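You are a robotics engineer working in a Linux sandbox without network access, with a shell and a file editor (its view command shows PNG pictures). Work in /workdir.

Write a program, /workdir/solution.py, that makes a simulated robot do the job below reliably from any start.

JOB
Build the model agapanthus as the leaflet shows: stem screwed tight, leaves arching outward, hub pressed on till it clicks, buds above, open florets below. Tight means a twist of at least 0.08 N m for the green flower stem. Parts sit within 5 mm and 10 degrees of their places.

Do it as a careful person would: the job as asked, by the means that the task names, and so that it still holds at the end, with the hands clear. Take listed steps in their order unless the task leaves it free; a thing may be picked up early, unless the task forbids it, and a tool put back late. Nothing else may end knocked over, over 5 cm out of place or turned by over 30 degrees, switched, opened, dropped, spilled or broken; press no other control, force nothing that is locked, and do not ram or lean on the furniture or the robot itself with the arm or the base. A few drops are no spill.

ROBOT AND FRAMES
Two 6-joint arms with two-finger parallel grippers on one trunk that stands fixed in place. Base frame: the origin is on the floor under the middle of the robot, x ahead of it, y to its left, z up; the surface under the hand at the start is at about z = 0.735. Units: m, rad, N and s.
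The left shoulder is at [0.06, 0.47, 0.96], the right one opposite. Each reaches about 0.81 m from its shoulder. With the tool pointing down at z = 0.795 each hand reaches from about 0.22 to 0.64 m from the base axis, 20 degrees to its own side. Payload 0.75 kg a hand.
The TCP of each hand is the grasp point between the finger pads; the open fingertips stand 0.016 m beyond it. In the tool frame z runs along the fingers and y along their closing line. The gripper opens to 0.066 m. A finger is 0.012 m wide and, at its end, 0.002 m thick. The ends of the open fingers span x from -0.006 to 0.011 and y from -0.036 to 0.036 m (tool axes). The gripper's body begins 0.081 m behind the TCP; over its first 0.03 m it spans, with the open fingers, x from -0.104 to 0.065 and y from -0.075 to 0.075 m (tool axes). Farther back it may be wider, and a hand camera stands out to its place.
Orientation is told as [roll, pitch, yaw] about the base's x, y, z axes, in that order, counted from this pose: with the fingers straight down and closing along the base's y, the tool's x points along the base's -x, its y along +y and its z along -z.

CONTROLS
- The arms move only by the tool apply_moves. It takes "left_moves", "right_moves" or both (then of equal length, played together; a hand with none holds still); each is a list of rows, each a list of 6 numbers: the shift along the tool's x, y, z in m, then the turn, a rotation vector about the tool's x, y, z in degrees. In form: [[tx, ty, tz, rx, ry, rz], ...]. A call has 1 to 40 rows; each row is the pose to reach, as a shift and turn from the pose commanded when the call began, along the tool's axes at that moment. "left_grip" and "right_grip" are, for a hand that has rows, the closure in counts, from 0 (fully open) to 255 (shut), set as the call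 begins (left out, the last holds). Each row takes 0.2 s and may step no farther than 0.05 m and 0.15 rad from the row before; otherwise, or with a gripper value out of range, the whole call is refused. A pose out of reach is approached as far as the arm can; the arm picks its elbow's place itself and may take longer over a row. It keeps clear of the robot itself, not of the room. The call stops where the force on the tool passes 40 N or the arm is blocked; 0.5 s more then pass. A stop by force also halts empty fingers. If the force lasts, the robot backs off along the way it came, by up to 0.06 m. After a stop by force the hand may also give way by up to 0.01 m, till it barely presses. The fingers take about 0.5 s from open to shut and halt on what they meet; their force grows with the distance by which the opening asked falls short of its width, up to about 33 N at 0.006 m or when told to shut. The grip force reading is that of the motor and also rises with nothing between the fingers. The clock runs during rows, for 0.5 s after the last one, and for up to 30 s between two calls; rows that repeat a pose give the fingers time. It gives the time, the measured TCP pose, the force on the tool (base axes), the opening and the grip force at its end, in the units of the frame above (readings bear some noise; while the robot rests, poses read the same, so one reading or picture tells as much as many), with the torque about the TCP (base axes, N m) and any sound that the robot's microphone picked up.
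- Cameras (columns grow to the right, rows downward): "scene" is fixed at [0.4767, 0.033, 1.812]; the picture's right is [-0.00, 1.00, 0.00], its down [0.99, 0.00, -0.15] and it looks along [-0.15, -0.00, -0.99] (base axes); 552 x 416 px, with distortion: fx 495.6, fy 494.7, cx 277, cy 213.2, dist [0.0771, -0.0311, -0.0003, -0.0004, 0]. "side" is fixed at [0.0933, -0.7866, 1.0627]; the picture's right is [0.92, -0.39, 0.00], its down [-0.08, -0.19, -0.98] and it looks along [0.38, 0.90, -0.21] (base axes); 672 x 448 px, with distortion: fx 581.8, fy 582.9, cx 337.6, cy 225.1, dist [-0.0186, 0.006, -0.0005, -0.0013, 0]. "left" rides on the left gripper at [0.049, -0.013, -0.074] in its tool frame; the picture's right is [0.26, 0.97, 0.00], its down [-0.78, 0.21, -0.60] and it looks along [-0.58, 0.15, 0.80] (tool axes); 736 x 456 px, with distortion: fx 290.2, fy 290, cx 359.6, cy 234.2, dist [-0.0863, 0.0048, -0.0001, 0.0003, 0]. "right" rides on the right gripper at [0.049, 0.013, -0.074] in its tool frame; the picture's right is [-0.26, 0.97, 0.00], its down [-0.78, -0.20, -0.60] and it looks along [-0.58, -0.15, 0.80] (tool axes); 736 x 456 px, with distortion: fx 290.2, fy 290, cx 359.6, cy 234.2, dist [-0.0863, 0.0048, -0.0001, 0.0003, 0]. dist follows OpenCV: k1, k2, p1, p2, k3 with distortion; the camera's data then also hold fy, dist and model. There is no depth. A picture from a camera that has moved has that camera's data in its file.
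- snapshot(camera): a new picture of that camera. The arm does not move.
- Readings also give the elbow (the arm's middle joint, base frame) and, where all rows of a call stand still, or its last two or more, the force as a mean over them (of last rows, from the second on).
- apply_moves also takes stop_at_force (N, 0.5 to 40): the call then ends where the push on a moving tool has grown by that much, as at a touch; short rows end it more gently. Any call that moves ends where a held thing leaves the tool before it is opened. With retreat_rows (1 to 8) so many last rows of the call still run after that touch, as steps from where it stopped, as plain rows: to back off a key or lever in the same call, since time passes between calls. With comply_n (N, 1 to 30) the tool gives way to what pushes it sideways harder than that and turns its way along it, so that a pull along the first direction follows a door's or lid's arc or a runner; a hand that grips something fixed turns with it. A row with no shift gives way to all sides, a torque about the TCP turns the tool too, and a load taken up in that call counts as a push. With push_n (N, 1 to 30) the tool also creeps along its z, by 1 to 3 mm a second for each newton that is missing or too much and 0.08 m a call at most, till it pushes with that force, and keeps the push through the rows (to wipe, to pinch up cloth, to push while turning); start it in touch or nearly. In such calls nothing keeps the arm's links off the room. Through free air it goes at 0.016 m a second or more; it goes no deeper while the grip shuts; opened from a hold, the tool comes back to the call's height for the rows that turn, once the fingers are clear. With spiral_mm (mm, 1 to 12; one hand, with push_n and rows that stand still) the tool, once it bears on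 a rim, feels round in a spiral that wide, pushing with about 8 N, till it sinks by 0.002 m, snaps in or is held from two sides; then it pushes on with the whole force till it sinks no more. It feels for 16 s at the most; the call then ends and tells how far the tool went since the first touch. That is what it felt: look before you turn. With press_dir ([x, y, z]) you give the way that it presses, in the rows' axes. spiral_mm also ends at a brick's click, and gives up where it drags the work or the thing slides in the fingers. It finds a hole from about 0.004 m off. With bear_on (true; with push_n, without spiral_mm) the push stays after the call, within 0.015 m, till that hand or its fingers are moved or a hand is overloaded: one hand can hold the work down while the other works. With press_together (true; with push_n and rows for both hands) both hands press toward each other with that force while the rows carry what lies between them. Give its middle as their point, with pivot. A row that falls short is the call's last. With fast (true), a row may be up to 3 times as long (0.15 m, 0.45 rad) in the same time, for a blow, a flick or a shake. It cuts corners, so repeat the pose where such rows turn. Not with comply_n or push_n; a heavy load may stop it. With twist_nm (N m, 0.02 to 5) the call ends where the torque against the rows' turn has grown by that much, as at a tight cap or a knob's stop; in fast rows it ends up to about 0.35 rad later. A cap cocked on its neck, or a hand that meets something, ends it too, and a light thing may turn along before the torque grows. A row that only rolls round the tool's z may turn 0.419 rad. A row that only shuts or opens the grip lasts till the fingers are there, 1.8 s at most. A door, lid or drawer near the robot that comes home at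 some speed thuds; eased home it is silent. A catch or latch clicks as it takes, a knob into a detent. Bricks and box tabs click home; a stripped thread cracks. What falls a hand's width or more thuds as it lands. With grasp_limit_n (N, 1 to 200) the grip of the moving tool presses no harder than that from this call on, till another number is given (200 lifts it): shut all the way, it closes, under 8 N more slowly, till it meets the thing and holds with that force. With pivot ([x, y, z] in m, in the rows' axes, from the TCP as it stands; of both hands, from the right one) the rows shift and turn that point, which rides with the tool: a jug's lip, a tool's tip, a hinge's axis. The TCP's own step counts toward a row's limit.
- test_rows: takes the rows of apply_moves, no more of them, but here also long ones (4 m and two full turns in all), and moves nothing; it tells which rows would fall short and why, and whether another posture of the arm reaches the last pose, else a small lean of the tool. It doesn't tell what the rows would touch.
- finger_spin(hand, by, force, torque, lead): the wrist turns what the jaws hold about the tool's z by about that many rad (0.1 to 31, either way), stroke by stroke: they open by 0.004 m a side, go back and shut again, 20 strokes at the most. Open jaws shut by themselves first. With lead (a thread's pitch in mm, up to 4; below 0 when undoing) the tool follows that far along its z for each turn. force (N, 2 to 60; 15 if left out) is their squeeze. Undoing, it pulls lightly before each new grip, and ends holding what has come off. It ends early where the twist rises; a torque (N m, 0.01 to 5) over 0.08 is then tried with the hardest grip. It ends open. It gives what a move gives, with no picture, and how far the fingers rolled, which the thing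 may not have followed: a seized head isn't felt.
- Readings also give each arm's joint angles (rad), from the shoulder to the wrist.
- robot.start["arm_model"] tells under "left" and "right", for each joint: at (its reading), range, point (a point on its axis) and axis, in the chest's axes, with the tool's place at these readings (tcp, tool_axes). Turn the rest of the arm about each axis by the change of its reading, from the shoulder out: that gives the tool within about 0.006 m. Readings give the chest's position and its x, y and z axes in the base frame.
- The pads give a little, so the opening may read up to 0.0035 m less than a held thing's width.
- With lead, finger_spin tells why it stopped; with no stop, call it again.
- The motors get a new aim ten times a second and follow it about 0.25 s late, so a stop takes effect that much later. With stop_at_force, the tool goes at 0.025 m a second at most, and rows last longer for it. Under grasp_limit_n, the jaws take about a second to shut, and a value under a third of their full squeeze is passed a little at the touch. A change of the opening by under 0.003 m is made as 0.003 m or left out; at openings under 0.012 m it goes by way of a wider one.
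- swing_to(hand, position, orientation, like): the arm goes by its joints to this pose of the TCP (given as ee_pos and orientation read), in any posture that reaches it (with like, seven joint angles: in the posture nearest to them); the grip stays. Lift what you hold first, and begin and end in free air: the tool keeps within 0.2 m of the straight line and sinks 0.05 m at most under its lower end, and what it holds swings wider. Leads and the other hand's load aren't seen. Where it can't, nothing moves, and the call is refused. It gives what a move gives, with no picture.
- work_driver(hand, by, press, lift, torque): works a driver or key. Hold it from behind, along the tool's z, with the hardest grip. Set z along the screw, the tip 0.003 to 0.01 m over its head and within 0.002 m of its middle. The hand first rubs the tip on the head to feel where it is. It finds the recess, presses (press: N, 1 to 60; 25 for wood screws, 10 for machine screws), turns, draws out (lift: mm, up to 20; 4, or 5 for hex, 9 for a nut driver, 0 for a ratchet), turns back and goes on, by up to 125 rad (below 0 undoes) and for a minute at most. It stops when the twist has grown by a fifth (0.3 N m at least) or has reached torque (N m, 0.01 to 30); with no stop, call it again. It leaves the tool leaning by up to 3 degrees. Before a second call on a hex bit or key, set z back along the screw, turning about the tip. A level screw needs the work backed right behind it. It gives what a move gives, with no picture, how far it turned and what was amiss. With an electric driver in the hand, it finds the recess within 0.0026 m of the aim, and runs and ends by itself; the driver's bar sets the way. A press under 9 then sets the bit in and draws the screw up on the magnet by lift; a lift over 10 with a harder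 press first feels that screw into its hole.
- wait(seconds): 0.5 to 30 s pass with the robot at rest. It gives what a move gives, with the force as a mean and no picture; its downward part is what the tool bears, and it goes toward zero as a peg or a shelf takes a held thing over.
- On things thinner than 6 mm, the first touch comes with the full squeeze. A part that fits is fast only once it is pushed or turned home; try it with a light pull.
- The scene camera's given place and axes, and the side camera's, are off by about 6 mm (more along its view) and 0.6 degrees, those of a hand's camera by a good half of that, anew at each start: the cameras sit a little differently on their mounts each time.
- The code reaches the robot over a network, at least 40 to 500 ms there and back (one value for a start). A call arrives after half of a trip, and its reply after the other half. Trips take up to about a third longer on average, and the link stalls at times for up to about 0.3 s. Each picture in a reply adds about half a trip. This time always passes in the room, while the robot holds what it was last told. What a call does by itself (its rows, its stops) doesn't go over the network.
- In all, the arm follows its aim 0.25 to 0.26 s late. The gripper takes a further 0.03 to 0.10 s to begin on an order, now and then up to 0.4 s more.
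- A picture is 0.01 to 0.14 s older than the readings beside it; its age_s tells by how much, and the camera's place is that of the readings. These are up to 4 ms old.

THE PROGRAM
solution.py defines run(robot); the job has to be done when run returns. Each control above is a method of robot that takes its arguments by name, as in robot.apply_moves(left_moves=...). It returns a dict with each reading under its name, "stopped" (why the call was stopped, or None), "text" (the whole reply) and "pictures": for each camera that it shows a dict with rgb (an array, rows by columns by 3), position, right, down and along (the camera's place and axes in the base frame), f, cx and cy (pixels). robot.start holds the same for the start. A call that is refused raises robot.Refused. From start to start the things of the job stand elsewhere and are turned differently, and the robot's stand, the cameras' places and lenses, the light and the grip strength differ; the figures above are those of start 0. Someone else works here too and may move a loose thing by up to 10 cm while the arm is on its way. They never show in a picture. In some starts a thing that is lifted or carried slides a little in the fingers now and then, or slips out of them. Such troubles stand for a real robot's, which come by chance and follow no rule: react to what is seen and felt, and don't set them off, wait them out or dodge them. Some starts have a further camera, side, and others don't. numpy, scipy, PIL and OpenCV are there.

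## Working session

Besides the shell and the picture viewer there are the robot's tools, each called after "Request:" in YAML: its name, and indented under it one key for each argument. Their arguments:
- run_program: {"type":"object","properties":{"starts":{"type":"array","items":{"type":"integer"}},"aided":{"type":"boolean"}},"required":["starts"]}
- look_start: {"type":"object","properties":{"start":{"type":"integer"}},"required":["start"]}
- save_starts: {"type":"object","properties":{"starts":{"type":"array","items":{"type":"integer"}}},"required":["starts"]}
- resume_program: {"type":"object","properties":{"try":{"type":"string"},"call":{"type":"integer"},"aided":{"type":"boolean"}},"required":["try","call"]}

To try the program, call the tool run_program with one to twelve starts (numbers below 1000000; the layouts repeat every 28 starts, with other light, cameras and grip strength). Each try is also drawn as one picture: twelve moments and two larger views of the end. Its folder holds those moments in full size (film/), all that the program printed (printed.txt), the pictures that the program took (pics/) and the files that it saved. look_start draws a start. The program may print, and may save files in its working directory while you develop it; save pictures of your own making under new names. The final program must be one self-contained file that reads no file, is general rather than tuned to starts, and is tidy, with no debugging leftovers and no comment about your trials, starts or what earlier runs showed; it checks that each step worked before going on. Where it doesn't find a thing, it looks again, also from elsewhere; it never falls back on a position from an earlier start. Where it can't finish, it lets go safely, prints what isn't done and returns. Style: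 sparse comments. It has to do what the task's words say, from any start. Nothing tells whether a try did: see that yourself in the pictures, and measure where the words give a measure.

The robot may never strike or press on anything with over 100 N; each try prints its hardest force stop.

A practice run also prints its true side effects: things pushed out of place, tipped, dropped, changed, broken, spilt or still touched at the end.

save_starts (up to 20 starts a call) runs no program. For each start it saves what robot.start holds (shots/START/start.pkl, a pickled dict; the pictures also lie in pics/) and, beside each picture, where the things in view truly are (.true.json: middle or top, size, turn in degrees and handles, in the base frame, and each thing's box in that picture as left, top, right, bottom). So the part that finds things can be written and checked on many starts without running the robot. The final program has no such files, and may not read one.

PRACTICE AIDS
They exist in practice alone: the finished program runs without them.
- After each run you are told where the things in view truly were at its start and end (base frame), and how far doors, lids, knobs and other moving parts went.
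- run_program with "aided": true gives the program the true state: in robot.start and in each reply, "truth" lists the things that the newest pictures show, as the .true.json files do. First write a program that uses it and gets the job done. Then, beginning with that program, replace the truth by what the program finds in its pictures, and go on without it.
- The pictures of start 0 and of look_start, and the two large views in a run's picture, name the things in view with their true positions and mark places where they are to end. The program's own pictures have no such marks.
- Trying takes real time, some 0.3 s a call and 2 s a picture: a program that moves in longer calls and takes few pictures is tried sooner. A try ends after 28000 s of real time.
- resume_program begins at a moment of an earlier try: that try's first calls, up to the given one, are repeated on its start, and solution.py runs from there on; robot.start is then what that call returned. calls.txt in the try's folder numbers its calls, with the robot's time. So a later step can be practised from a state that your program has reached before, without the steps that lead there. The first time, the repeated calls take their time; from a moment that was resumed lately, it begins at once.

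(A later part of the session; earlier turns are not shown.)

```bash
cd /workdir && cat src/58_planner.py src/60_handle.py
```

```text
# ---------------------------------------------------------------- planning

Meeting = namedtuple('Meeting', 'posture grip')
Plan = namedtuple('Plan', 'cost first')
HANDOVER = 2.0


def way_out(thing):
    return thing.T[:3, 2] if thing.T[2, 3] > TABLE + 0.15 else EZ


class Planner:
    """Works out by which hands and grips a part can get to its seat."""

    def __init__(self, place):
        self.place, self.arms = place, place.arms
        spots = carry(place.one(BENCH).T, place.rng.uniform([-0.27, -0.36, 0.07], [-0.07, 0.3, 0.42], (30000, 3)))
        tools = pose(Rotation.random(len(spots), place.rng).as_matrix(), spots)
        self.in_the_air = {}
        for arm in self.arms.values():
            q, costs = effort(arm.calibration, tools[:, None] @ APPROACH[::2])
            good = (costs < 0.7) & (norm(spots - shoulder(OTHER[arm.hand]), axis=1) < 0.78)
            self.in_the_air[arm] = tools[good], q[good], costs[good] + 3 * (spots[good, 2] - TABLE)

    def takings(self, thing, grips, ways=None):
        room = self.place.room(without=[thing])
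        ways = np.outer((0.02, 0.04), way_out(thing)) if ways is None else np.reshape(ways, (-1, 3))
        return {(arm, k): Visit(arm, room, grip, turned(thing.T, thing.kind), ways)
                for arm in self.arms.values() for k, grip in enumerate(grips)}

    def taking(self, thing, grips, ways=()):
        best = min(self.takings(thing, grips, ways).values(), key=lambda visit: visit.cost + visit.grip.dislike)
        if np.isinf(best.cost):
            raise Blocked('no hand gets at the %s' % thing.kind.name)
        return best

    @staticmethod
    def placing(arm, room, grip, seat):
        return Visit(arm, room, grip, seat.poses, np.outer((seat.depth / 2, seat.depth + HOVER), seat.T[:3, 2]))

    def meeting(self, giver, room, kind, held, grip):
        """Where the other hand can take over what the giver holds, or None."""
        taker, balls = giver.other, hand_balls(grip.opening)
        tools = turned(np.eye(4), kind)[::2] @ grip.tool
        giving = Room([cloud_of(hand_meshes(T, held.opening)) for T in APPROACH] + [cloud_of(hand_meshes(np.eye(4), held.width))], -1)
        crowding = tightness(giving.clearance(inv(held.tool) @ tools[:, None] @ APPROACH, balls).min(1) - 0.003)
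        tools, crowding = tools[np.isfinite(crowding)], crowding[np.isfinite(crowding)]
        if not len(tools):
            return None
        offered, postures, costs = self.in_the_air[giver]
        some = np.nonzero(room.tree.query(offered[:, :3, 3], distance_upper_bound=0.07)[0] > 0.06)[0][:8000 // len(tools)]
        runs, totals = effort(taker.calibration, (offered[some, None] @ inv(held.tool) @ tools)[:, :, None] @ APPROACH[::2])
        totals += costs[some, None] + crowding
        loaded = np.r_[hand_balls(held.opening), load_balls(kind, inv(held.tool))]
        for i, j in zip(*np.unravel_index(np.argsort(totals, None)[:min(80, np.isfinite(totals).sum())], totals.shape)):
            posture = postures[some[i]]
            if (room.arm_clearance(giver.calibration, posture, loaded).min() > 0.015
                    and room.arm_clearance(taker.calibration, runs[i, j], balls).min() > 0.015
                    and Room([cloud_of(giver.meshes(q)[3:]) for q in posture]).arm_clearance(taker.calibration, runs[i, j], balls).min() > 0.015):
                return Meeting(posture[-1], grip._replace(tool=tools[j]))
        return None

    def plan(self, thing, seat):
        """The cheapest chain of holds from where a thing is to its seat. Its first step is a Visit or a Meeting."""
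        grips, room = GRIPS[thing.kind], self.place.room(without=[thing])
        if thing.holder:
            holder = self.arms[thing.holder]
            grips = grips + [holder.hold._replace(tool=inv(thing.T))]
            starts = {(holder, len(grips) - 1): 0.0}
        else:
            takings = self.takings(thing, grips)
            starts = {hold: visit.cost + grips[hold[1]].dislike for hold, visit in takings.items() if np.isfinite(visit.cost)}
        placings = {(arm, k): self.placing(arm, room, grip, seat) for arm in self.arms.values() for k, grip in enumerate(grips) if grip.inserts}
        chains, longest = [], [(cost, [hold]) for hold, cost in starts.items()]
        for handovers in range(3):
            chains += [(cost + placings[holds[-1]].cost, holds) for cost, holds in longest if holds[-1] in placings]
            longest = [(cost + HANDOVER + grip.dislike, holds + [(holds[-1][0].other, k)])
                       for cost, holds in longest for k, grip in enumerate(GRIPS[thing.kind])
                       if handovers < 2 and norm(grip.tool[:3, 3] - grips[holds[-1][1]].tool[:3, 3]) > 0.018]
        meetings = {}

        def meet(giving, taking):
            if (giving, taking) not in meetings and len(meetings) < 60:
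                meetings[giving, taking] = self.meeting(giving[0], room, thing.kind, grips[giving[1]], grips[taking[1]])
            return meetings.get((giving, taking))

        for cost, holds in sorted(chains, key=lambda chain: chain[0]):
            if np.isfinite(cost) and all(meet(*pair) for pair in itertools.pairwise(holds)):
                if not thing.holder:
                    return Plan(cost, takings[holds[0]])
                return Plan(cost, meet(*holds[:2]) if holds[1:] else placings[holds[0]])
        return Plan(np.inf, None)


# ---------------------------------------------------------------- handling

AT_REST = np.array([0.03, 0.03, 0.03, 0.002, 0.002, 0.0005])
UPRIGHT = np.array([0.002, 0.002, 0.03, 0.002, 0.002, 0.0005])
IN_HAND = np.array([0.03, 0.15, 0.03, 0.005, 0.001, 0.005])


class Seat:
    """Where a part belongs: its equally good poses on its base, how deep it goes in, and how much of that takes force."""

    def __init__(self, name, kind, base, poses, depth, tight=0.0):
        self.name, self.kind, self.base, self.depth, self.tight = name, kind, base, depth, tight
        self.local = turned(poses, kind)
        self.part = None

    @property
    def poses(self):
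        return self.base.T @ self.local

    @property
    def T(self):
        return self.base.T @ self.local[0]

    def offset(self, T):
        """How far a part at the pose T is from home: aside, along the axis, and turned."""
        local = inv(self.poses) @ T
        turn = angle(local[0, :3, 2], EZ) if self.kind.round else norm(rotvec(local[:, :3, :3]), axis=1).min()
        return norm(local[0, :2, 3]), local[0, 2, 3], turn

    def holds(self, thing):
        aside, height, turn = self.offset(thing.T)
        return aside < 0.003 and -0.004 < height < self.tight + 0.003 and turn < 0.21

    def fill(self, thing):
        self.part = thing
        self.base.riders += (thing,)

    def vacate(self):
        self.base.riders = tuple(rider for rider in self.base.riders if rider is not self.part)
        self.part = None


class Handler:
    """Takes parts up and brings them to their seats, under the eyes of both hands."""

    def __init__(self, place):
        self.place, self.body, self.rig, self.arms, self.rng = place, place.body, place.rig, place.arms, place.rng
        self.planner = Planner(place)

    def where(self, thing):
        return self.arms[thing.holder].tool @ thing.T if thing.holder else thing.T

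    def fit(self, spreads, views, reaches):
        """Fits things to views, the last of which shows the arms as they stand."""
        outlines = fit(self.rig, spreads, views, self.place.things, reaches)
        for arm in self.arms.values():
            arm.correction = views[-1].stations[arm.hand].tool @ inv(arm.calibration.tool(arm.q))
        return outlines

    def measure(self, spreads, views):
        """Brings the poses of things up to date, or tells which of them is gone."""
        before = {thing: thing.T for thing in self.place.things}
        for reaches in ((10, 5, 3, 2), (28, 14, 7, 4, 2)):
            outlines = self.fit(spreads, views, reaches)
            doubtful = [thing for thing in spreads if agreement(outlines[thing]) < (0.55 if reaches[0] < 20 else 0.4)]
            if not doubtful:
                return
            for thing, T in before.items():
                thing.T = T
            for thing in doubtful:
                if thing.holder and reaches[0] < 20:
                    self.find_load(self.arms[thing.holder], views[-2:])
        raise Lost(doubtful[-1])

    def find_load(self, arm, views):
        """Measures how the load lies between the pads, where it may have slid and swung."""
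        thing, results = arm.load, []
        if arm.opening < 0.0008:
            raise Lost(thing)
        slips = self.rng.normal(size=(1500, 3)) * [0.005, 0.3, 0.005] * self.rng.uniform(0.1, 2, (1500, 1))
        guesses = shift(PAD) @ spin(slips[:, 1], 1) @ shift(slips * [1, 0, 1] - PAD) @ thing.T
        likeness = Colours(views, []).likeness(thing.kind, views[-1].stations[arm.hand].tool @ guesses, views)
        for thing.T in [thing.T, *guesses[np.argsort(-likeness)[:6]]]:
            lines = self.fit({thing: IN_HAND}, views, (24, 12, 6, 3, 2))[thing]
            found, expected = np.sum([line.tally() for line in lines], 0)
            results.append((found - 0.3 * expected, agreement(lines), thing.T))
            if agreement(lines) > 0.65:
                break
        _, score, thing.T = max(results, key=lambda result: result[0])
        if score < 0.35:
            thing.T = inv(arm.hold.tool)
            raise Lost(thing)

    def watch(self, arm, mouth, postures):
        """Brings the other hand's camera to where it sees a mouth and what enters it, across the arm's own line of sight."""
        points = carry(mouth, np.r_[grid((-0.007, 0.007), (-0.007, 0.007), (0.001,)), np.outer(np.arange(0.002, 0.04, 0.007), EZ)])
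        across = unit(np.cross(mouth[:3, 2], arm.calibration.camera(postures[-1])[:3, 3] - mouth[:3, 3]))
        self.place.aim_camera(arm.other, points, (0.13, 0.26), 0.35 if mouth[2, 3] < TABLE + 0.1 else 0.0,
                              lambda rays: 0.8 / (0.25 + np.abs(rays @ across)), self.place.room(more=[arm.cloud(q) for q in postures]),
                              standing(self.place.things) + arm.meshes(postures[-1]))

    def approach(self, arm, thing, grip, views=(), short=0.0):
        """Brings the hand round a thing by sight. If that fails, it backs off."""
        spread = IN_HAND if thing.holder else UPRIGHT if thing.kind is PLINTH else LOOSE if views else AT_REST
        cameras, views = HANDS if thing.holder else [arm.hand], list(views)
        arm.grip(min(grip.opening, arm.opening))
        self.place.go(arm, arm.calibration.joints(self.where(thing) @ grip.tool @ APPROACH)[0])
        arm.grip(grip.opening)
        with self.way_back(arm):
            for back, stride in ((0.015, 0.005), (short, 0.002)):
                views += self.body.look(*cameras)
                self.measure({thing: spread}, views)
                goal = self.where(thing) @ grip.tool
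                if thing.holder and Room([cloud_of(arm.other.meshes(arm.other.q))]).clearance(goal, arm.balls()) < 0:
                    raise Failure('the %s has shifted in the hand' % thing.kind.name)
                arm.reach(goal @ shift(-back * EZ), 0.0012, tries=4, stride=stride)

    @contextmanager
    def way_back(self, arm):
        start = arm.tool
        try:
            yield
        except Failure:
            arm.step(start, 0.003)
            raise

    def close(self, arm, thing, grip):
        arm.hold = grip
        arm.grip(0, grasp_limit_n=grip.force)
        if not max(grip.width - 0.007, 0.0008) < arm.opening < grip.width + 0.003:
            raise Failure('the fingers missed the %s' % thing.kind.name)

    def bear(self, arm, thing):
        thing.T, thing.holder, arm.load = inv(arm.hold.tool), arm.hand, thing
        thing.mesh = SQUEEZED_LEAF if arm.hold.force == GENTLY else thing.kind.mesh

    def release(self, arm):
        thing, hold, arm.load, arm.hold = arm.load, arm.hold, None, None
        if thing:
            thing.T, thing.holder, thing.mesh = arm.tool @ thing.T, None, thing.kind.mesh
        arm.grip(max(hold.opening, arm.opening + 0.006 * bool(hold.width)))
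        arm.step(arm.tool @ APPROACH[0], 0.004)

    def take(self, thing, visit):
        arm, at_home = visit.arm, thing.kind in HOMES and thing.T[2, 2] > 0.99
        views = [] if at_home else self.place.peek(arm, thing.centre, (0.16, 0.24), 0.45, [arm.calibration.camera(visit.postures[0])])
        if views:
            self.measure({thing: AT_REST}, views)
        self.approach(arm, thing, visit.grip, views)
        self.close(arm, thing, visit.grip)
        lifted = shift(0.04 * way_out(thing)) @ arm.tool
        self.bear(arm, thing)
        arm.step(lifted, 0.004)
        self.find_load(arm, self.body.look(arm.hand))

    def hand_over(self, giver, meeting):
        thing, taker = giver.load, giver.other
        self.place.go(giver, meeting.posture)
        self.approach(taker, thing, meeting.grip)
        self.close(taker, thing, meeting.grip)
        giver.load = None
        self.bear(taker, thing)
        self.release(giver)
        self.find_load(taker, self.body.look(*HANDS))

    def sight(self, arm, seat):
        """Measures the load and its seat in both hands' pictures."""
        self.measure({arm.load: IN_HAND, seat.base: UPRIGHT}, self.body.look(*HANDS))
        return seat.offset(self.where(arm.load))

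    def insert(self, seat, visit):
        """Sets the load into the mouth of its seat, lets it down, and checks that it sits there once it is let go."""
        arm, thing = visit.arm, visit.arm.load

        def above(height):
            return seat.poses[visit.choice] @ shift(height * EZ) @ inv(thing.T)

        def enter():
            for height, tolerance, tries in ((0.007, 0.001, 4), (0.002, 0.0005, 8)):
                self.sight(arm, seat)
                if self.place.room(arm).clearance(above(seat.tight), hand_balls(arm.opening)) < -0.001:
                    raise Failure('the %s has shifted in the hand' % thing.kind.name)
                arm.reach(above(seat.depth + height), tolerance, thing.T[:3, 3], tries)
            for _ in range(3):
                arm.step(above(seat.depth - 0.004), 0.002)
                aside, height, _ = self.sight(arm, seat)
                if aside > 0.002 or height < seat.depth - 0.0025:
                    break
            if aside < 0.002 and height < seat.depth - 0.0025:
                return True
            arm.step(shift((seat.depth + 0.007 - height) * seat.T[:3, 2]) @ arm.tool)
            return False

        self.watch(arm, seat.T @ shift(seat.depth * EZ), visit.postures[::2])
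        self.measure({seat.base: UPRIGHT}, self.body.look(arm.other.hand))
        self.place.go(arm, visit.postures[-1])
        with self.way_back(arm):
            if not any(enter() for _ in range(4)):
                raise Failure('the %s does not go into its seat' % seat.name)
            heights = [np.inf, np.inf, seat.offset(self.where(thing))[1]]
            while heights[-1] > seat.tight + 0.0008 and heights[-1] < heights[-3] - 0.0008:
                arm.step(above(max(heights[-1] - 0.005, seat.tight - 0.001)), 0.002)
                heights.append(self.sight(arm, seat)[1])
        self.release(arm)
        self.measure({seat.base: UPRIGHT, thing: LOOSE}, self.body.look(*HANDS))
        if not seat.holds(thing):
            raise Failure('the %s does not sit right' % seat.name)

    def bring(self, thing, seat, step):
        """Carries out a plan from its first step on, planning anew each time the thing is in a new hold."""
        for _ in range(5):
            if step is None:
                self.put_down(self.arms[thing.holder])
                break
            if not thing.holder:
                self.take(thing, step)
            elif isinstance(step, Meeting):
                self.hand_over(self.arms[thing.holder], step)
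            else:
                return self.insert(seat, step)
            step = self.planner.plan(thing, seat).first
        raise Failure('the %s could not be got into a fitting hold' % seat.name)

    def put_down(self, arm, clear_of=()):
        """Lays the load on a free part of the table, where it has to be found again."""
        thing, room = arm.load, self.place.room(more=clear_of)
        rests = spin(self.rng.uniform(0, 2 * np.pi, 1500)) @ self.rng.choice(thing.kind.rests, 1500)
        parts = np.r_[rests, pose(Rotation.random(1500, self.rng).as_matrix())]
        spots = carry(self.place.one(BENCH).T, self.rng.uniform([-0.27, -0.38, 0.0], [-0.06, 0.38, 0.0], (3000, 3)))
        parts = shift((spots - carry(parts, thing.kind.centre)) * [1, 1, 0]) @ parts
        parts[:, 2, 3] += TABLE + 0.003 - thing.kind.lowest(parts)
        others = cKDTree(np.concatenate([cloud_of(standing(self.place.things, self.place.one(BENCH))), *clear_of])[:, :2])
        space = others.query(spots[:, :2])[0]
        for chosen in (np.argsort(-space[:1500])[:150], np.nonzero(space > thing.mesh.radius)[0], np.argsort(-space)[:900]):
            if len(chosen) and np.isfinite((visit := Visit(arm, room, arm.hold._replace(tool=inv(thing.T)), parts[chosen], [0.03 * EZ])).cost):
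                self.place.go(arm, visit.postures[::-1])
                arm.step(arm.calibration.tool(visit.postures[-2]))
                self.release(arm)
                return self.place.forget(thing)
        raise Blocked('there is no place to put the %s down' % thing.kind.name)
```

```bash
cd /workdir && cat src/70_task.py mock.py sv.sh dev/full.py
```

```text
# ----------------------------------------------------------------- the job

ORDER = (STEM, LEAF, HUB, BUD, FLORET)


class Builder:
    """Goes through the leaflet's steps, and checks and mends the work as it goes."""

    def __init__(self, place):
        self.place, self.body, self.arms = place, place.body, place.arms
        self.handler = Handler(place)
        self.planner = self.handler.planner
        self.plinth, hub = place.one(PLINTH), place.one(HUB)
        in_line_with_a_leaf = spin(np.radians(np.arange(0, 360, 18)))
        self.seats = [
            Seat('stem', STEM, self.plinth, shift(0.04 * EZ), 0.0116, 0.0041),
            *[Seat('leaf', LEAF, self.plinth, slot @ shift(-0.02 * EZ), 0.02) for slot in SLOTS],
            Seat('hub', HUB, self.plinth, shift(0.1742 * EZ) @ in_line_with_a_leaf, 0.011, 0.001),
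            *[Seat('bud', BUD, hub, tube @ shift(0.014 * EZ), 0.013) for tube in BUD_TUBES],
            *[Seat('floret', FLORET, hub, tube @ shift(0.014 * EZ), 0.013) for tube in FLORET_TUBES]]
        self.fasteners, self.fastened = {STEM: self.screw, HUB: self.press}, set()

    def done(self, seat):
        return seat.part and (seat.kind not in self.fasteners or seat in self.fastened)

    def vacate(self, seat):
        for other in self.seats:
            if other.part and other.base is seat.part:
                self.place.forget(other.part)
                other.vacate()
        self.fastened.discard(seat)
        seat.vacate()

    def plinth_moves(self):
        """Ways to slide the plinth within reach and clear of the rest, best first."""
        bench = self.place.one(BENCH)
        moves = grid(np.arange(-20, 10), np.arange(-16, 17), (0,)) / 100
        spots = self.plinth.T[:3, 3] + moves
        near, far = np.sort([norm(spots[:, :2] - shoulder(hand)[:2], axis=1) for hand in HANDS], 0)
        to_leaflet = -carry(inv(bench.T), spots)[:, 0]
        others = cKDTree(cloud_of(standing(set(self.place.things) - {bench, *self.plinth.stack}))[:, :2])
        costs = (4 * norm(moves, axis=1) + 12 * ramp(near, 0.5, 0.6) ** 2 + 3 * ramp(far, 0.6, 0.8) ** 2
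                 + 3 * ramp(others.query(spots[:, :2])[0], 0.18, 0.06) ** 2 + 3 * ramp(to_leaflet, 0.27, 0.12) ** 2 + ramp(to_leaflet, 0.22, 0.27))
        rim = carry(self.plinth.T, self.plinth.mesh.skins[0][::15])
        for k in np.argsort(costs):
            gaps = others.query((rim + np.linspace(0, moves[k], 20)[:, None])[..., :2])[0].min(1)
            if to_leaflet[k] < 0.265 and gaps.min() >= min(gaps[0], 0.012):
                yield moves[k]

    def bring_plinth_near(self):
        for move in itertools.islice(self.plinth_moves(), 0, 40, 4):
            if norm(move) < 0.025:
                return
            with suppress(Blocked):
                visit = self.planner.taking(self.plinth, STUD, np.linspace(0, move, 4)[1:])
                self.handler.approach(visit.arm, self.plinth, visit.grip)
                self.handler.close(visit.arm, self.plinth, visit.grip)
                self.plinth.move(shift(visit.arm.drag(move)) @ self.plinth.T)
                self.handler.release(visit.arm)
                return self.handler.measure({self.plinth: STANDING}, self.body.look(visit.arm.hand))

    def screw(self, seat):
        """Runs the stem down by its shaft till the fingers slip, then tightens it by its wider collar."""
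        stem, handler = seat.part, self.handler
        visit = self.planner.taking(stem, SHAFT)
        arm, heights, twists = visit.arm, [np.inf, np.inf], [0]
        handler.watch(arm, stem.T, visit.postures[::2])
        handler.approach(arm, stem, visit.grip)
        arm.hold = visit.grip
        while True:
            arm.grip(visit.grip.opening)
            arm.roll(-2.8 - SIDE[arm.hand] * arm.q[5], seat.T[:3, 3])
            handler.measure({stem: LOOSE, self.plinth: STANDING}, self.body.look(*HANDS))
            heights.append(seat.offset(stem.T)[1])
            if not seat.holds(stem):
                raise Lost(stem)
            if heights[-1] > heights[-3] - 0.0005 or heights[-1] < 0.0012 and np.mean(twists) > 0.08:
                break
            arm.reach(pose(arm.tool[:3, :3], carry(seat.T @ visit.grip.tool, PAD) + heights[-1] * EZ) @ shift(-PAD), 0.0015)
            handler.close(arm, stem, visit.grip)
            centre, twists = carry(arm.tool, PAD), []
            for _ in range(4):
                arm.roll(1.4, centre, force=-EZ)
                twists.append(-arm.torque @ arm.tool[:3, 2])
        handler.release(arm)
        if heights[-1] > 0.0015:
            raise Failure('the stem does not run down its thread')
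        visit = self.planner.taking(stem, COLLAR)
        handler.approach(visit.arm, stem, visit.grip)
        handler.close(visit.arm, stem, visit.grip)
        for tool in stem.T @ spin(-np.arange(0.1, 0.45, 0.1)) @ inv(stem.T) @ visit.arm.tool:
            visit.arm.step(tool)
        handler.release(visit.arm)

    def press(self, seat):
        """Pushes on the top of the hub with shut fingers, harder and harder, till it clicks."""
        hub, visit = seat.part, self.planner.taking(seat.part, CROWN)
        arm, heard = visit.arm, len(self.body.sounds)
        self.handler.watch(arm, hub.T @ shift(0.03 * EZ), visit.postures)
        self.handler.approach(arm, hub, visit.grip, self.body.look(arm.other.hand), short=0.004)
        arm.hold = visit.grip
        for force in (3, 8, 13, 17, 21, 25, 29):
            arm.step(hub.T @ visit.grip.tool, 0.002, force=-force * EZ)
            if self.body.sounds[heard:]:
                break
        self.handler.release(arm)
        if not self.body.sounds[heard:]:
            raise Failure('the hub did not click')

    def install(self, seat):
        seated = [other.part for other in self.seats]
        loose = [thing for thing in self.place.all(seat.kind) if thing not in seated]
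        for thing in loose:
            if not seat.part and not thing.holder and seat.holds(thing):
                seat.fill(thing)
        for arm in self.arms.values():
            if arm.load and (seat.part or arm.load.kind is not seat.kind):
                self.handler.put_down(arm)
                self.place.review()
        if not seat.part:
            plans = {thing: self.planner.plan(thing, seat) for thing in [thing for thing in loose if thing.holder] or loose}
            if not plans:
                raise Failure('no %s is at hand' % seat.kind.name)
            thing = min(plans, key=lambda thing: plans[thing].cost)
            if not (plans[thing].first or thing.holder):
                raise Blocked('no %s can be brought to its seat' % seat.kind.name)
            self.handler.bring(thing, seat, plans[thing].first)
            seat.fill(thing)
        if not self.done(seat):
            self.fasteners[seat.kind](seat)
            self.fastened.add(seat)

    def inspect(self):
        """Looks at the model from both sides, and frees the seats whose parts don't sit in them."""
        centres, views = np.array([thing.centre for thing in self.plinth.stack]), []
        for arm in self.arms.values():
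            for _ in range(0 if arm.load else 2):
                views += self.place.peek(arm, (centres.min(0) + centres.max(0)) / 2, (0.26, 0.34), 0.3, [view.T for view in views])
        if len(views) < 2:
            raise Blocked('the model cannot be looked at')
        self.handler.measure({self.plinth: STANDING}, views)
        for seat in self.seats:
            if thing := seat.part:
                seen = self.place.confirm(thing, views, 0.35)
                if not (seen and seat.holds(thing)):
                    self.vacate(seat)
                if not seen:
                    self.place.forget(thing)
        if self.place.lost:
            self.place.review()

    def free_hands(self):
        """Opens and draws back hands that have lost their load or were closed on something else."""
        for arm in self.arms.values():
            thing = arm.load
            if arm.hold and (not thing or arm.opening < 0.0008):
                self.handler.release(arm)
                if thing:
                    self.place.forget(thing)

    def recover(self, trouble):
        self.body.call('wait', seconds=1.0)
        self.free_hands()
        doubted = [trouble.thing] if isinstance(trouble, Lost) else []
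        if doubted and trouble.thing.holder:
            self.handler.put_down(self.arms[trouble.thing.holder])
        if doubted or self.place.missing():
            self.place.review(doubted)
            self.inspect()

    def persist(self, step, *arguments, tries=8):
        """Tries a step till it works, putting things right in between."""
        trouble = None
        for _ in range(tries):
            try:
                if trouble:
                    self.recover(trouble)
                return step(*arguments)
            except Failure as failure:
                print('Setback:', failure)
                trouble = failure
        with suppress(Failure):
            self.free_hands()

    def build(self):
        self.persist(self.bring_plinth_near)
        for stage in range(len(ORDER)):
            for _ in range(3):
                due = [seat for seat in self.seats if seat.kind in ORDER[:stage + 1] and not self.done(seat)]
                if not due:
                    break
                for seat in sorted(due, key=lambda seat: (ORDER.index(seat.kind), seat.T[2, 2] < 0.99, -seat.T[0, 3])):
                    if all(self.done(other) for other in self.seats[:self.seats.index(seat)] if other.kind in self.fasteners):
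                        self.persist(self.install, seat)
                self.persist(self.inspect, tries=3)

    def finish(self):
        for arm in self.arms.values():
            with suppress(Failure):
                if arm.load:
                    self.handler.put_down(arm)
        for arm in [*self.arms.values()] * 2:
            with suppress(Failure):
                self.place.park(arm)
        undone = [seat.name for seat in self.seats if not self.done(seat)]
        print('Not done: ' + ', '.join(undone) if undone else 'The agapanthus is built.')


def run(robot):
    try:
        place = Workplace(Body(robot))
        place.survey()
        builder = Builder(place)
    except Failure as failure:
        print('Nothing is built:', failure)
        return
    builder.build()
    builder.finish()
import off
from dry import *
G = vars(off)
class Mock:
    class Refused(Exception): pass
    def __init__(s, body): s.b = body; s.T = {h: fk(h, a.aim) for h, a in body.arms.items()}; s.t = 0; s.n = 0; s.pics = 0
def call(body, control, **a):
    m = body.mock; m.n += 1; m.t += 0.8
    for h, arm in body.arms.items():
        if h + '_moves' in a:
            r = np.array(a[h + '_moves']); m.t += 0.2 * len(r); m.T[h] = m.T[h] @ pose(rot(np.radians(r[-1, 3:])), r[-1, :3])
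        if h + '_grip' in a: arm.opening = OPEN * (1 - a[h + '_grip'] / 255) if a[h + '_grip'] < 255 else arm.hold.width if arm.hold else 0
    return {'stopped': None}
def look(body, *cams):
    body.mock.pics += len(cams); st = {h: Station((0.0015, 0.0005), calibration=a.calibration, q=a.q) for h, a in body.arms.items()}; st.update(body.fixed)
    return [type('V', (), dict(stations=st, T=st[c].T, name=c))() for c in cams]
Body.call, Body.look = call, look
hook(Arm, 'travel', after=lambda r, s, g, room: setattr(s, 'q', np.array(g)))
def drove(r, s, path, *a, force=(0, 0, 0), **k):
    s.q = path[-1]
    if force[2] < -15: s.body.sounds.append('snap')
    if comfort(s.q, ik(s.hand, fk(s.hand, s.q))[1]) < -0.3: OUT.append('LIMIT%s' % s.q.round(1))
hook(Arm, 'drive', after=drove)
G['fit'] = lambda rig, sp, *a, **k: {t: [] for t in sp}; G['agreement'] = lambda l: 1.0; G['settle'] = lambda *a, **k: 1.0
Handler.find_load = lambda *a: None
def rolled(r, s, by, c, **k):
    if k: t = W[0].one(STEM); t.T = shift(-min(0.00025, t.T[2, 3] - W[0].one(PLINTH).T[2, 3] - 0.04) * EZ) @ t.T
hook(Arm, 'roll', after=rolled)
OUT = []; W = [0]
G['print'] = lambda *a: OUT.append('<%s>' % ' '.join(map(str, a))[-40:]) if '<%s>' % ' '.join(map(str, a))[-40:] not in OUT[-3:] else 0
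hook(Handler, 'take', before=lambda s, t, v: OUT.append('%s%d:%.1f' % (v.arm.hand[0].upper(), idx(t, v.grip), v.cost)))
hook(Handler, 'hand_over', before=lambda s, a, m: OUT.append('>%d' % idx(a.load, m.grip)))
hook(Handler, 'insert', before=lambda s, seat, v: OUT.append('%s:%.1f |' % (seat.name[:2], v.cost)))
hook(Arm, 'drag', after=lambda r, s, m: OUT.append('slide%s' % m[:2]))
def go(w, name):
    t0 = time.time(); OUT.clear(); W[0] = w; w.body.mock = m = Mock(w.body); b = Builder(w); b.build(); b.finish()
    print(name, 'cpu %.0f t %.0f calls %d pics %d' % (time.time() - t0, m.t, m.n, m.pics), b.plinth.T[:2, 3].round(2), *OUT); return b
if __name__ == '__main__':
    for run in sys.argv[1:]: go(world(run), run)
export OMP_NUM_THREADS=1 OPENBLAS_NUM_THREADS=1
ls -d runs/*/d/views_*.pkl | cut -d/ -f2 | xargs -P2 -I{} sh -c "python ${1:-sv.py} {} 2>&1 | tail -${2:-2} | cut -c1-700"
_print = print
def print(*a): _print(*a); say('PRINT', *a)
def truths(b, when):
    DEV['robot'].snapshot(camera='scene'); pickle.dump(DEV['truth'], open('truth_%s.pkl' % when, 'wb'))
def _bget(s): return {k: v for k, v in vars(s).items() if k not in ('fasteners', 'bring_plinth_near')}
def _bset(s, d): vars(s).update(d); s.fasteners = {STEM: s.screw, HUB: s.press}
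Builder.__getstate__, Builder.__setstate__ = _bget, _bset
Planner.__getstate__ = lambda s: {'place': s.place}
def instrument():
    traced(); DEV['shots'] = False
    def before(s, seat): DEV['shots'] = True; point('%s%d' % (seat.name, s.seats.index(seat)), s)
    hook(Builder, 'install', before=before)
    hook(Builder, 'bring_plinth_near', before=lambda s: (DEV.update(shots=True), point('plinth', s)))
    hook(Builder, 'recover', before=lambda s, t: (setattr(s, 'trouble', (type(t).__name__, getattr(t, 'thing', None))), point('recover', s)))
    hook(Builder, 'finish', after=lambda r, s: point('end', s))
    hook(Workplace, 'hunt', before=lambda s, v: dump('hunt_%d' % (DEV['calls'] + DEV.get('base', 0)), (s, v)))
_run = run
def run(robot):
    instrument()
    if not RESUME: return _run(Spy(robot))
    b = resume(robot, RESUME); b.planner.__init__(b.place); b.bring_plinth_near = (lambda: None) if 'plinth' not in RESUME else b.bring_plinth_near
    if 'probe' in globals(): return probe(b)
    if 'recover' in RESUME:
        DEV['shots'] = True; kind, thing = b.trouble
        with suppress(Failure): b.recover(Lost(thing) if thing else Failure())
    b.build(); b.finish()
```

```bash
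cd /workdir && cat dev/log.py dry.py ed.py; cat src/35_fit.py
```

```text
# ---- development only
import pickle, time, io, os, sys, traceback, zlib
np.set_printoptions(precision=4, suppress=True, linewidth=200)
DEV = dict(calls=0, t=0.0, t0=time.time(), pics={}, log=None, dumps=0, run=os.getcwd(), truth=None)
SHARED = {k: v for k, v in list(globals().items()) if isinstance(v, Kind)}
SHARED.update({k + '.mesh': v.mesh for k, v in list(SHARED.items())})
SHARED.update({k: v for k, v in list(globals().items()) if isinstance(v, type) and v.__module__ == Kind.__module__})
Grip.__new__.__defaults__ = (0,) * 3
IDS = {id(v): k for k, v in SHARED.items()}
class Pk(pickle.Pickler):
    def persistent_id(s, o): return 'robot' if o is DEV.get('robot', s) else IDS.get(id(o))
class Un(pickle.Unpickler):
    def persistent_load(s, k): return DEV.get('robot') if k == 'robot' else SHARED[k]
def say(*a):
    with open(DEV['run'] + '/trace.txt', 'a') as f: __import__('builtins').print('[%d t%.0f w%.0f c%.0f]' % (DEV['calls'] + DEV.get('base', 0), DEV['t'], time.time() - DEV['t0'], time.process_time()), *a, file=f)
def dump(name, obj):
    os.makedirs(DEV['run'] + '/d', exist_ok=True); b = io.BytesIO(); Pk(b).dump(obj)
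    open(DEV['run'] + '/d/%s.pkl' % name, 'wb').write(b.getvalue())
def undump(path): return Un(open(path, 'rb')).load()
Arm.hold = None
def _wset(s, d): vars(s).update({'lost': [], **d})
Workplace.__setstate__ = _wset
def _vget(s): return {k: v for k, v in vars(s).items() if k not in ('rgb', 'maps', 'free', 'robot', 'image')}
def _vset(s, d):
    import glob
    vars(s).update(d); s.maps = {}
    s.file = sorted(glob.glob('%s/pics/*_%s.png' % (s.run, s.name)), key=lambda f: int(f.split('/')[-1].split('_')[0]))[s.number]
    s.rgb = cv2.imread(s.file)[..., ::-1].copy()
View.__getstate__, View.__setstate__ = _vget, _vset
_vinit = View.__init__
def _vi(s, picture, name, *a): _vinit(s, picture, name, *a); s.number, s.run = picture.get('number', 0), DEV['run']
View.__init__ = _vi
class Spy:
    def __init__(s, robot):
        s.r, s.start, s.Refused = robot, robot.start, robot.Refused
        DEV['log'] = open('log.pkl', 'wb'); DEV['robot'] = s
        import glob
        for f in glob.glob('pics/*.png'): c = f.split('_')[-1][:-4]; DEV['pics'][c] = DEV['pics'].get(c, 0) + 1
    def __getattr__(s, name):
        def f(**a):
            try: r = getattr(s.r, name)(**a)
            except s.Refused as e: say('REFUSED', name, e); raise
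            DEV['calls'] += 1; DEV['t'] = r.get('t', DEV['t'])
            for c, p in (r.get('pictures') or {}).items(): p['number'] = DEV['pics'].get(c, 0); DEV['pics'][c] = p['number'] + 1
            if r.get('truth'): DEV['truth'] = r['truth']
            extra = {k: v for k, v in r.items() if v and k not in ('t', 'text', 'pictures', 'truth') and not k.startswith(('left_', 'right_', 'chest', 'left joints', 'right joints'))}
            if extra: say(name, extra)
            d = {k: v for k, v in r.items() if k != 'pictures'}; d.update(call=name, args=a, n=DEV['calls']); pickle.dump(d, DEV['log']); DEV['log'].flush()
            return r
        return f
def hook(owner, name, after=None, before=None):
    get, put = (owner.__getitem__, owner.__setitem__) if isinstance(owner, dict) else (lambda n: getattr(owner, n), lambda n, v: setattr(owner, n, v))
    old = get(name)
    def f(*a, **k):
        if before: before(*a, **k)
        r = old(*a, **k)
        if after: after(r, *a, **k)
        return r
    put(name, f)
def show(t): return '%s %s z%s yaw %.0f%s' % (t.kind.name, (t.T[:3, 3] * 1e3).round(1), t.T[:3, 2].round(2), np.degrees(heading(t.T)), ' in ' + t.holder if t.holder else '')
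def restore(robot, path):
    Spy(robot); w = undump('/workdir/runs/' + path + '.pkl'); b = w.body if hasattr(w, 'body') else w.place.body; b.read(robot.start); return w
def point(name, obj):
    DEV['dumps'] += 1; n = DEV['calls'] + DEV.get('base', 0); obj.call_number = n; dump('%s_%d' % (name, n), obj); say('POINT %s_%d' % (name, n))
def resume(robot, path):
    Spy(robot); h = undump('/workdir/runs/' + path + '.pkl'); h.body.read(robot.start); DEV['base'] = getattr(h, 'call_number', 57); return h
def overlay(view, lines, scale=2, pad=40):
    uv = np.concatenate([l.uv for l in lines if l.thing.kind is not PLINTH or len(lines) == 1] + [np.zeros((0, 2))])
    if not len(uv): uv = np.array([[0, 0], view.size])
    c = (uv.min(0) + uv.max(0)) / 2; r = max(np.ptp(uv, axis=0).max() / 2 + pad, 60); scale = 240 / r
    M = np.array([[scale, 0, 240 - scale * c[0]], [0, scale, 240 - scale * c[1]]])
    im = cv2.warpAffine(view.rgb[..., ::-1], M, (480, 480), flags=cv2.INTER_CUBIC)
    for l in lines:
        X, miss = l.misses()
        for p, m, s in zip(view.project(X) * scale + M[:, 2], miss, l.strength): cv2.circle(im, tuple(np.rint(np.clip(p, -1e4, 1e4) * 8).astype(int)), 6, (0, 255, 255) if abs(m) < 1.3 and s > 0.12 else (0, 0, 255), -1, cv2.LINE_AA, 3)
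    return im
def fit_shots(r, rig, spreads, views, *a, **k):
    if not DEV.get('shots'): return
    os.makedirs(DEV['run'] + '/f', exist_ok=True); n = DEV['calls'] + DEV.get('base', 0); DEV['shot'] = DEV.get('shot', 0) + 1
    cv2.imwrite(DEV['run'] + '/f/%04d_%03d.jpg' % (n, DEV['shot']), np.hstack([overlay(v, [l for t in r for l in r[t] if l.view is v]) for v in views[-2:]]))
def traced(detail=True):
    DEV['shots'] = True; hook(globals(), 'fit', after=fit_shots)
    if detail: hook(Arm, 'drive', after=lambda r, s, path, *a, **k: say('  drive', len(path), (twist_to(fk(s.hand, path[-1]), fk(s.hand, s.q))[3:] * 1e3).round(1), s.force, s.opening, np.round(k['force'], 1) if 'force' in k else ''))
    hook(Arm, 'travel', after=lambda r, s, g, room: say('travel', s.hand, g.round(2)))
    hook(Arm, 'grip', after=lambda r, s, o, **k: o == 0 and say('grip', s.hand, s.opening))
    hook(Handler, 'fit', after=lambda r, s, sp, *a, **k: say('measure', np.round([agreement(r[t]) for t in sp], 2), *[show(t) for t in sp]))
    hook(Handler, 'sight', after=lambda r, s, arm, seat: say('sight aside %.1f over mouth %.1f turn %.1f' % (r[0] * 1e3, (r[1] - seat.depth) * 1e3, np.degrees(r[2]))))
    hook(Seat, 'holds', after=lambda r, s, t: s.offset(t.T)[0] < 0.02 and say('HOLDS', r, s.name, (np.array(s.offset(t.T)) * [1e3, 1e3, 57.3]).round(1)))
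    def gi(t, g): return int(np.argmin([abs(x.tool[2] - g.tool[2]).sum() if t.kind.round else abs(x.tool - g.tool).sum() for x in GRIPS[t.kind]]))
    hook(Handler, 'take', before=lambda s, t, v: say('TAKE', show(t), v.arm.hand, gi(t, v.grip), round(v.cost, 1)))
    hook(Handler, 'hand_over', before=lambda s, a, m: say('PASS', a.hand, gi(a.load, m.grip), fk(a.hand, m.posture)[:3, 3].round(2)))
    hook(Handler, 'insert', before=lambda s, seat, v: say('INSERT', seat.name, v.arm.hand, round(v.cost, 1)))
    hook(Handler, 'put_down', before=lambda s, a, *x, **k: say('PUTDOWN', a.hand))
    hook(Workplace, 'forget', before=lambda s, t: say('FORGET', show(t)))
    hook(Workplace, 'add', before=lambda s, t: s.lost and say('ADD', show(t)))
    hook(Workplace, 'confirm', after=lambda r, s, t, *a: say('confirm', r, round(DEV['settle'], 2), show(t)))
    hook(globals(), 'settle', after=lambda r, *a, **k: DEV.update(settle=r))
    hook(Workplace, 'close_ups', before=lambda s, t, *a, **k: say('CLOSEUPS', t.round(3), [k.name for k in s.missing()]))
    hook(Arm, 'roll', after=lambda r, s, by, c, **k: k and say('  twist %.3f' % (-s.torque @ s.tool[:3, 2])))
from off import *
import sys
def world(run):
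    p = 'runs/%s/d/world.pkl' % run
    if not os.path.exists(p):
        h = undump(glob.glob('runs/%s/d/views_*.pkl' % run)[0]); w = h.place
        w.calibrate = lambda: h.views; w.body.look = lambda *a: []; w.hunt = w.search
        w.survey(); del w.calibrate, w.body.look, w.hunt
        DEV['run'] = 'runs/' + run; dump('world', w)
    return undump(p)
def idx(thing, g): return int(np.argmin([abs(x.tool[2] - g.tool[2]).sum() if thing.kind.round else abs(x.tool - g.tool).sum() for x in GRIPS[thing.kind]]))
def dry(w, name):
    t0 = time.time(); b = Builder(w); out = []; P = b.planner
    for move in itertools.islice(b.plinth_moves(), 0, 40, 4):
        if norm(move) < 0.025: move = 0 * move; break
        with suppress(Blocked): P.taking(b.plinth, STUD, np.linspace(0, move, 4)[1:]); break
    else: out.append('NOSLIDE'); move = 0 * move
    b.plinth.move(shift(move) @ b.plinth.T); out.append('to %s by %s' % (b.plinth.T[:2, 3].round(2), move[:2]))
    for kind in ORDER:
        out.append('\n   ' + kind.name if kind is BUD else kind.name)
        for seat in sorted([s for s in b.seats if s.kind is kind], key=lambda seat: (seat.T[2, 2] < 0.99, -seat.T[0, 3])):
            plans = {t: P.plan(t, seat) for t in w.all(kind) if t not in b.plinth.stack}; t = min(plans, key=lambda t: plans[t].cost); step = plans[t].first; s = ''
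            for _ in range(5):
                if step is None: s += 'FAIL'; break
                if isinstance(step, Visit) and t.holder: s += '(%.1f/%.1f)' % (plans[t].cost, step.cost); break
                arm = step.arm if isinstance(step, Visit) else w.arms[t.holder].other
                arm.hold = step.grip; arm.other.load = None; b.handler.bear(arm, t); s += arm.hand[0].upper() + str(idx(t, step.grip))
                step = P.plan(t, seat).first
            for a in w.arms.values(): a.load = a.hold = None
            if step is None and not t.holder: s += str(t.centre[:2].round(2)) if not any(np.isfinite(v.cost) for v in P.takings(t, GRIPS[kind]).values()) else ''
            t.holder = None; t.T = seat.poses[step.choice if isinstance(step, Visit) else 0]; seat.fill(t); out.append(s)
            for g in {STEM: (SHAFT, COLLAR), HUB: (CROWN,)}.get(kind, ()):
                try: v = P.taking(t, g); out.append('%s%.1f' % (v.arm.hand[0], v.cost))
                except Blocked: out.append('FAILfasten')
    print(name, 'cpu %.0f' % (time.time() - t0), *out)
if __name__ == '__main__':
    for run in sys.argv[1:]: dry(world(run), run)
def sub(path, *pairs):
    s = open(path).read()
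    for a, b in zip(pairs[::2], pairs[1::2]):
        assert s.count(a) == 1, (s.count(a), a)
        s = s.replace(a, b)
    open(path, 'w').write(s)
def between(path, a, b, new):
    s = open(path).read(); assert s.count(a) == 1, (s.count(a), a)
    i = s.index(a); j = s.index(b, i + 1) if b else len(s)
    open(path, 'w').write(s[:i] + new + s[j:])


# ------------------------------------------------- fitting shapes to edges

def hidden(eye, X, blockers):
    """Which points X lie behind one of the (mesh, pose) pairs as seen from the eye."""
    covered = np.zeros(len(X), bool)
    for mesh, T in blockers:
        rays, origin = (X - eye) @ T[:3, :3], carry(inv(T), eye)
        middle, length = mesh.middle - origin, norm(rays, axis=1)
        nearest = rays * np.clip(rays @ middle / length ** 2, 0, 1)[:, None]
        test = np.nonzero(~covered & (norm(nearest - middle, axis=1) < mesh.radius))[0]
        if not len(test):
            continue
        corners = mesh.triangles - origin
        planes = np.cross(corners, np.roll(corners, -1, 1))
        volume = np.sum(planes[:, 0] * corners[:, 2], 1)
        planes, volume = planes[volume < 0].astype(np.float32), volume[volume < 0].astype(np.float32)
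        short = (rays[test] * (1 - 0.001 / length[test, None])).astype(np.float32)
        a, b, c = (short @ planes[:, k].T for k in range(3))
        covered[test] = ((a <= 0) & (b <= 0) & (c <= 0) & (a + b + c < volume)).any(1)
    return covered


class Outline:
    """Samples on the edges of a thing that a view should show, and the edges found across them."""

    def __init__(self, thing, view, blockers, reach, creases):
        self.thing, self.view = thing, view
        mesh, T = thing.mesh, thing.seen_in(view)
        eye = carry(inv(T), view.T[:3, 3])
        facing = np.sum(mesh.normals * (eye - mesh.ends[:, :1]), 2) > 0
        rim = facing[:, 0] != facing[:, 1]
        edge = np.nonzero(rim | (mesh.sharp & facing[:, 0] & creases))[0]
        length = angle(mesh.ends[edge, 0] - eye, mesh.ends[edge, 1] - eye) * view.focal[0] + 1e-9
        total = np.cumsum(length)
        marks = np.arange(0.5, length.sum(), max(2.5, length.sum() / 700))
        k = np.searchsorted(total, marks)
        edge, share = edge[k], ((total[k] - marks) / length[k])[:, None]
        X = mesh.ends[edge, 0] * share + mesh.ends[edge, 1] * (1 - share)
        along = unit(mesh.ends[edge, 1] - mesh.ends[edge, 0])
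        out = unit(np.cross(along, X - eye))
        out *= np.where(np.sum(out * mesh.normals[edge].sum(1), 1) < 0, -1, 1)[:, None]
        uv = view.project(carry(T, X))
        across = unit(view.project(carry(T, X + 1e-4 * along)) - uv)[:, ::-1] * [1, -1]
        across *= np.where(np.sum(across * (view.project(carry(T, X + 1e-4 * out)) - uv), 1) < 0, -1, 1)[:, None]
        keep = np.nonzero(((uv > 4) & (uv < view.size - 5)).all(1))[0]
        keep = keep[~hidden(view.T[:3, 3], carry(T, (X + 1.5e-4 * out)[keep]), blockers)]
        self.X, self.uv, self.across = X[keep], uv[keep], across[keep]
        self.tones, self.rim = mesh.tones[edge[keep]], rim[edge[keep]]
        beside = self.X + 2.0 * out[keep] * norm(self.X - eye, axis=1, keepdims=True) / view.focal[0]
        self.border = self.rim & ~hidden(view.T[:3, 3], carry(T, eye + 4 * (beside - eye)), [(mesh, T)])
        self.weight = self.offset = self.strength = self.filled = np.zeros(len(keep))
        if len(keep) >= 4:
            self.search(reach)

    def search(self, reach):
        steps = np.arange(-reach - 3, reach + 4)
        line = self.uv[:, None] + steps[:, None] * self.across[:, None]
        aside = 0.8 * self.across[:, None, ::-1] * [1, -1]
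        image = self.view.rgb.astype(np.float32)
        colour = sum(cv2.remap(image, (line + k * aside).astype(np.float32), None, cv2.INTER_CUBIC,
                               borderMode=cv2.BORDER_REPLICATE) for k in (-1, 0, 1)) / 3
        change = colour[:, 2:] - colour[:, :-2]
        slope = norm(change, axis=2)
        before, here, after = slope[:, 1:-3], slope[:, 2:-2], slope[:, 3:-1]
        peak = (here > before) & (here >= after)
        place = steps[3:-3] + np.where(peak, 0.5 * (before - after) / np.minimum(before - 2 * here + after, -1e-6), 0)
        like = np.zeros(colour.shape[:2])
        for tone in set(self.tones):
            like[self.tones == tone] = 1.0 if tone == 'hole' else tint(colour[self.tones == tone], tone)
        inner, outer = np.maximum(like[:, 1:-5], like[:, 2:-4]), np.minimum(like[:, 5:-1], like[:, 6:])
        vivid = (self.border & np.isin(self.tones, (*HUES, 'wood', 'black')))[:, None]
        contrast = here / (0.12 * colour[:, 3:-3].mean(2) + 7)
        score = peak * ramp(contrast, 0.3, 2.0) ** 0.7 * inner * (1 - 0.7 * vivid * outer)
        dark = np.isin(self.tones, ('hole', 'black')) & self.rim
        score[dark] *= change[dark, 2:-2].sum(2) > 0
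        shifts = grid(*[np.arange(-reach, reach + 1)] * 2) if reach > 3 else np.zeros((1, 2))
        shifts = shifts[norm(shifts, axis=1) <= reach]
        soft = ndimage.grey_dilation(score, structure=np.array([[-0.3, 0, -0.3]]))
        sure = np.where(self.border | dark, 1.0, 0.4)
        rows = np.arange(len(score))
        votes = sure @ soft[rows[:, None], np.rint(self.across @ shifts.T).astype(int) + reach]
        common = self.across @ shifts[np.argmax(votes * (1 - 0.15 * norm(shifts, axis=1) / reach))]
        best = np.argmax(score / (1 + ((place - common[:, None]) / (0.8 + 0.25 * reach)) ** 2), 1)
        self.offset, self.strength = place[rows, best], score[rows, best]
        self.weight = self.strength * sure
        self.filled = inner[:, reach]

    def misses(self):
        X = carry(self.thing.seen_in(self.view), self.X)
        return X, np.sum((self.view.project(X) - self.uv) * self.across, 1) - self.offset

    def tally(self):
        """How many samples of the outer contour lie on an edge, and how many there are."""
        counted = self.border | (self.tones == 'hole') & self.rim
        return np.sum(counted & (self.strength > 0.12) & (np.abs(self.misses()[1]) < 1.3)), counted.sum()


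def fit(rig, spreads, views, others, reaches=(10, 5, 3, 2), learn=False):
    """Moves things, and slightly the cameras, till their outlines lie on the pictures' edges.

    `spreads` maps each thing to how far it may be from its present pose. Returns each thing's outlines.
    """
    things = list(spreads)
    holders = [thing.holder for thing in things if thing.holder]
    stations = list(dict.fromkeys(view.stations[name] for view in views for name in [view.name] + holders))
    column = {item: 6 * k + np.arange(6) for k, item in enumerate(stations + things)}
    before = {thing: thing.T for thing in things}
    for reach in reaches:
        outlines = []
        for view in views:
            blockers = [(t.mesh, t.seen_in(view)) for t in dict.fromkeys(things + list(others))]
            blockers += [(mesh, station.T @ T) for mesh, station, T in view.robot]
            outlines += [Outline(thing, view, blockers, reach, reach <= 3) for thing in things]
        for scale in (0.6, 0.35, 0.25):
            H, g = np.zeros((6 * len(column),) * 2), np.zeros(6 * len(column))
            for line in outlines:
                view, thing = line.view, line.thing
                X, miss = line.misses()
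                uv = view.project(X)
                pull = np.stack([np.sum((view.project(X + 1e-5 * e) - uv) * line.across, 1) for e in np.eye(3)], 1) / 1e-5

                def about(T, R=np.eye(3)):
                    return np.c_[np.cross(X - T[:3, 3], pull) @ R, pull @ R]

                J, at = [-about(view.T), about(thing.seen_in(view))], [column[view.station], column[thing]]
                if thing.holder:
                    hand = view.stations[thing.holder]
                    J[1:] = about(thing.seen_in(view), hand.tool[:3, :3]), about(hand.T)
                    at.append(column[hand])
                J, at = np.concatenate(J, 1), np.concatenate(at)
                weight = line.weight / (1 + (miss / (0.2 + scale * reach)) ** 2) ** 1.5
                np.add.at(H, np.ix_(at, at), J.T @ (J * weight[:, None]))
                np.add.at(g, at, J.T @ (miss * weight))
            for thing in things:
                at, weight = column[thing], np.asarray(spreads[thing], float) ** -2
                H[at, at] += weight
                g[at] += weight * twist_to(before[thing], thing.T)
                if thing.kind.round:
                    H[np.ix_(at[:3], at[:3])] += 1e6 * np.outer(thing.T[:3, 2], thing.T[:3, 2])
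            change = rig.step(stations, H, g, learn)
            for thing in things:
                thing.move(nudged(thing.T, change[column[thing]]), things)
    return {thing: [line for line in outlines if line.thing is thing] for thing in things}


def agreement(outlines):
    found, expected = np.sum([line.tally() for line in outlines], 0)
    return found / (expected + 6)
```

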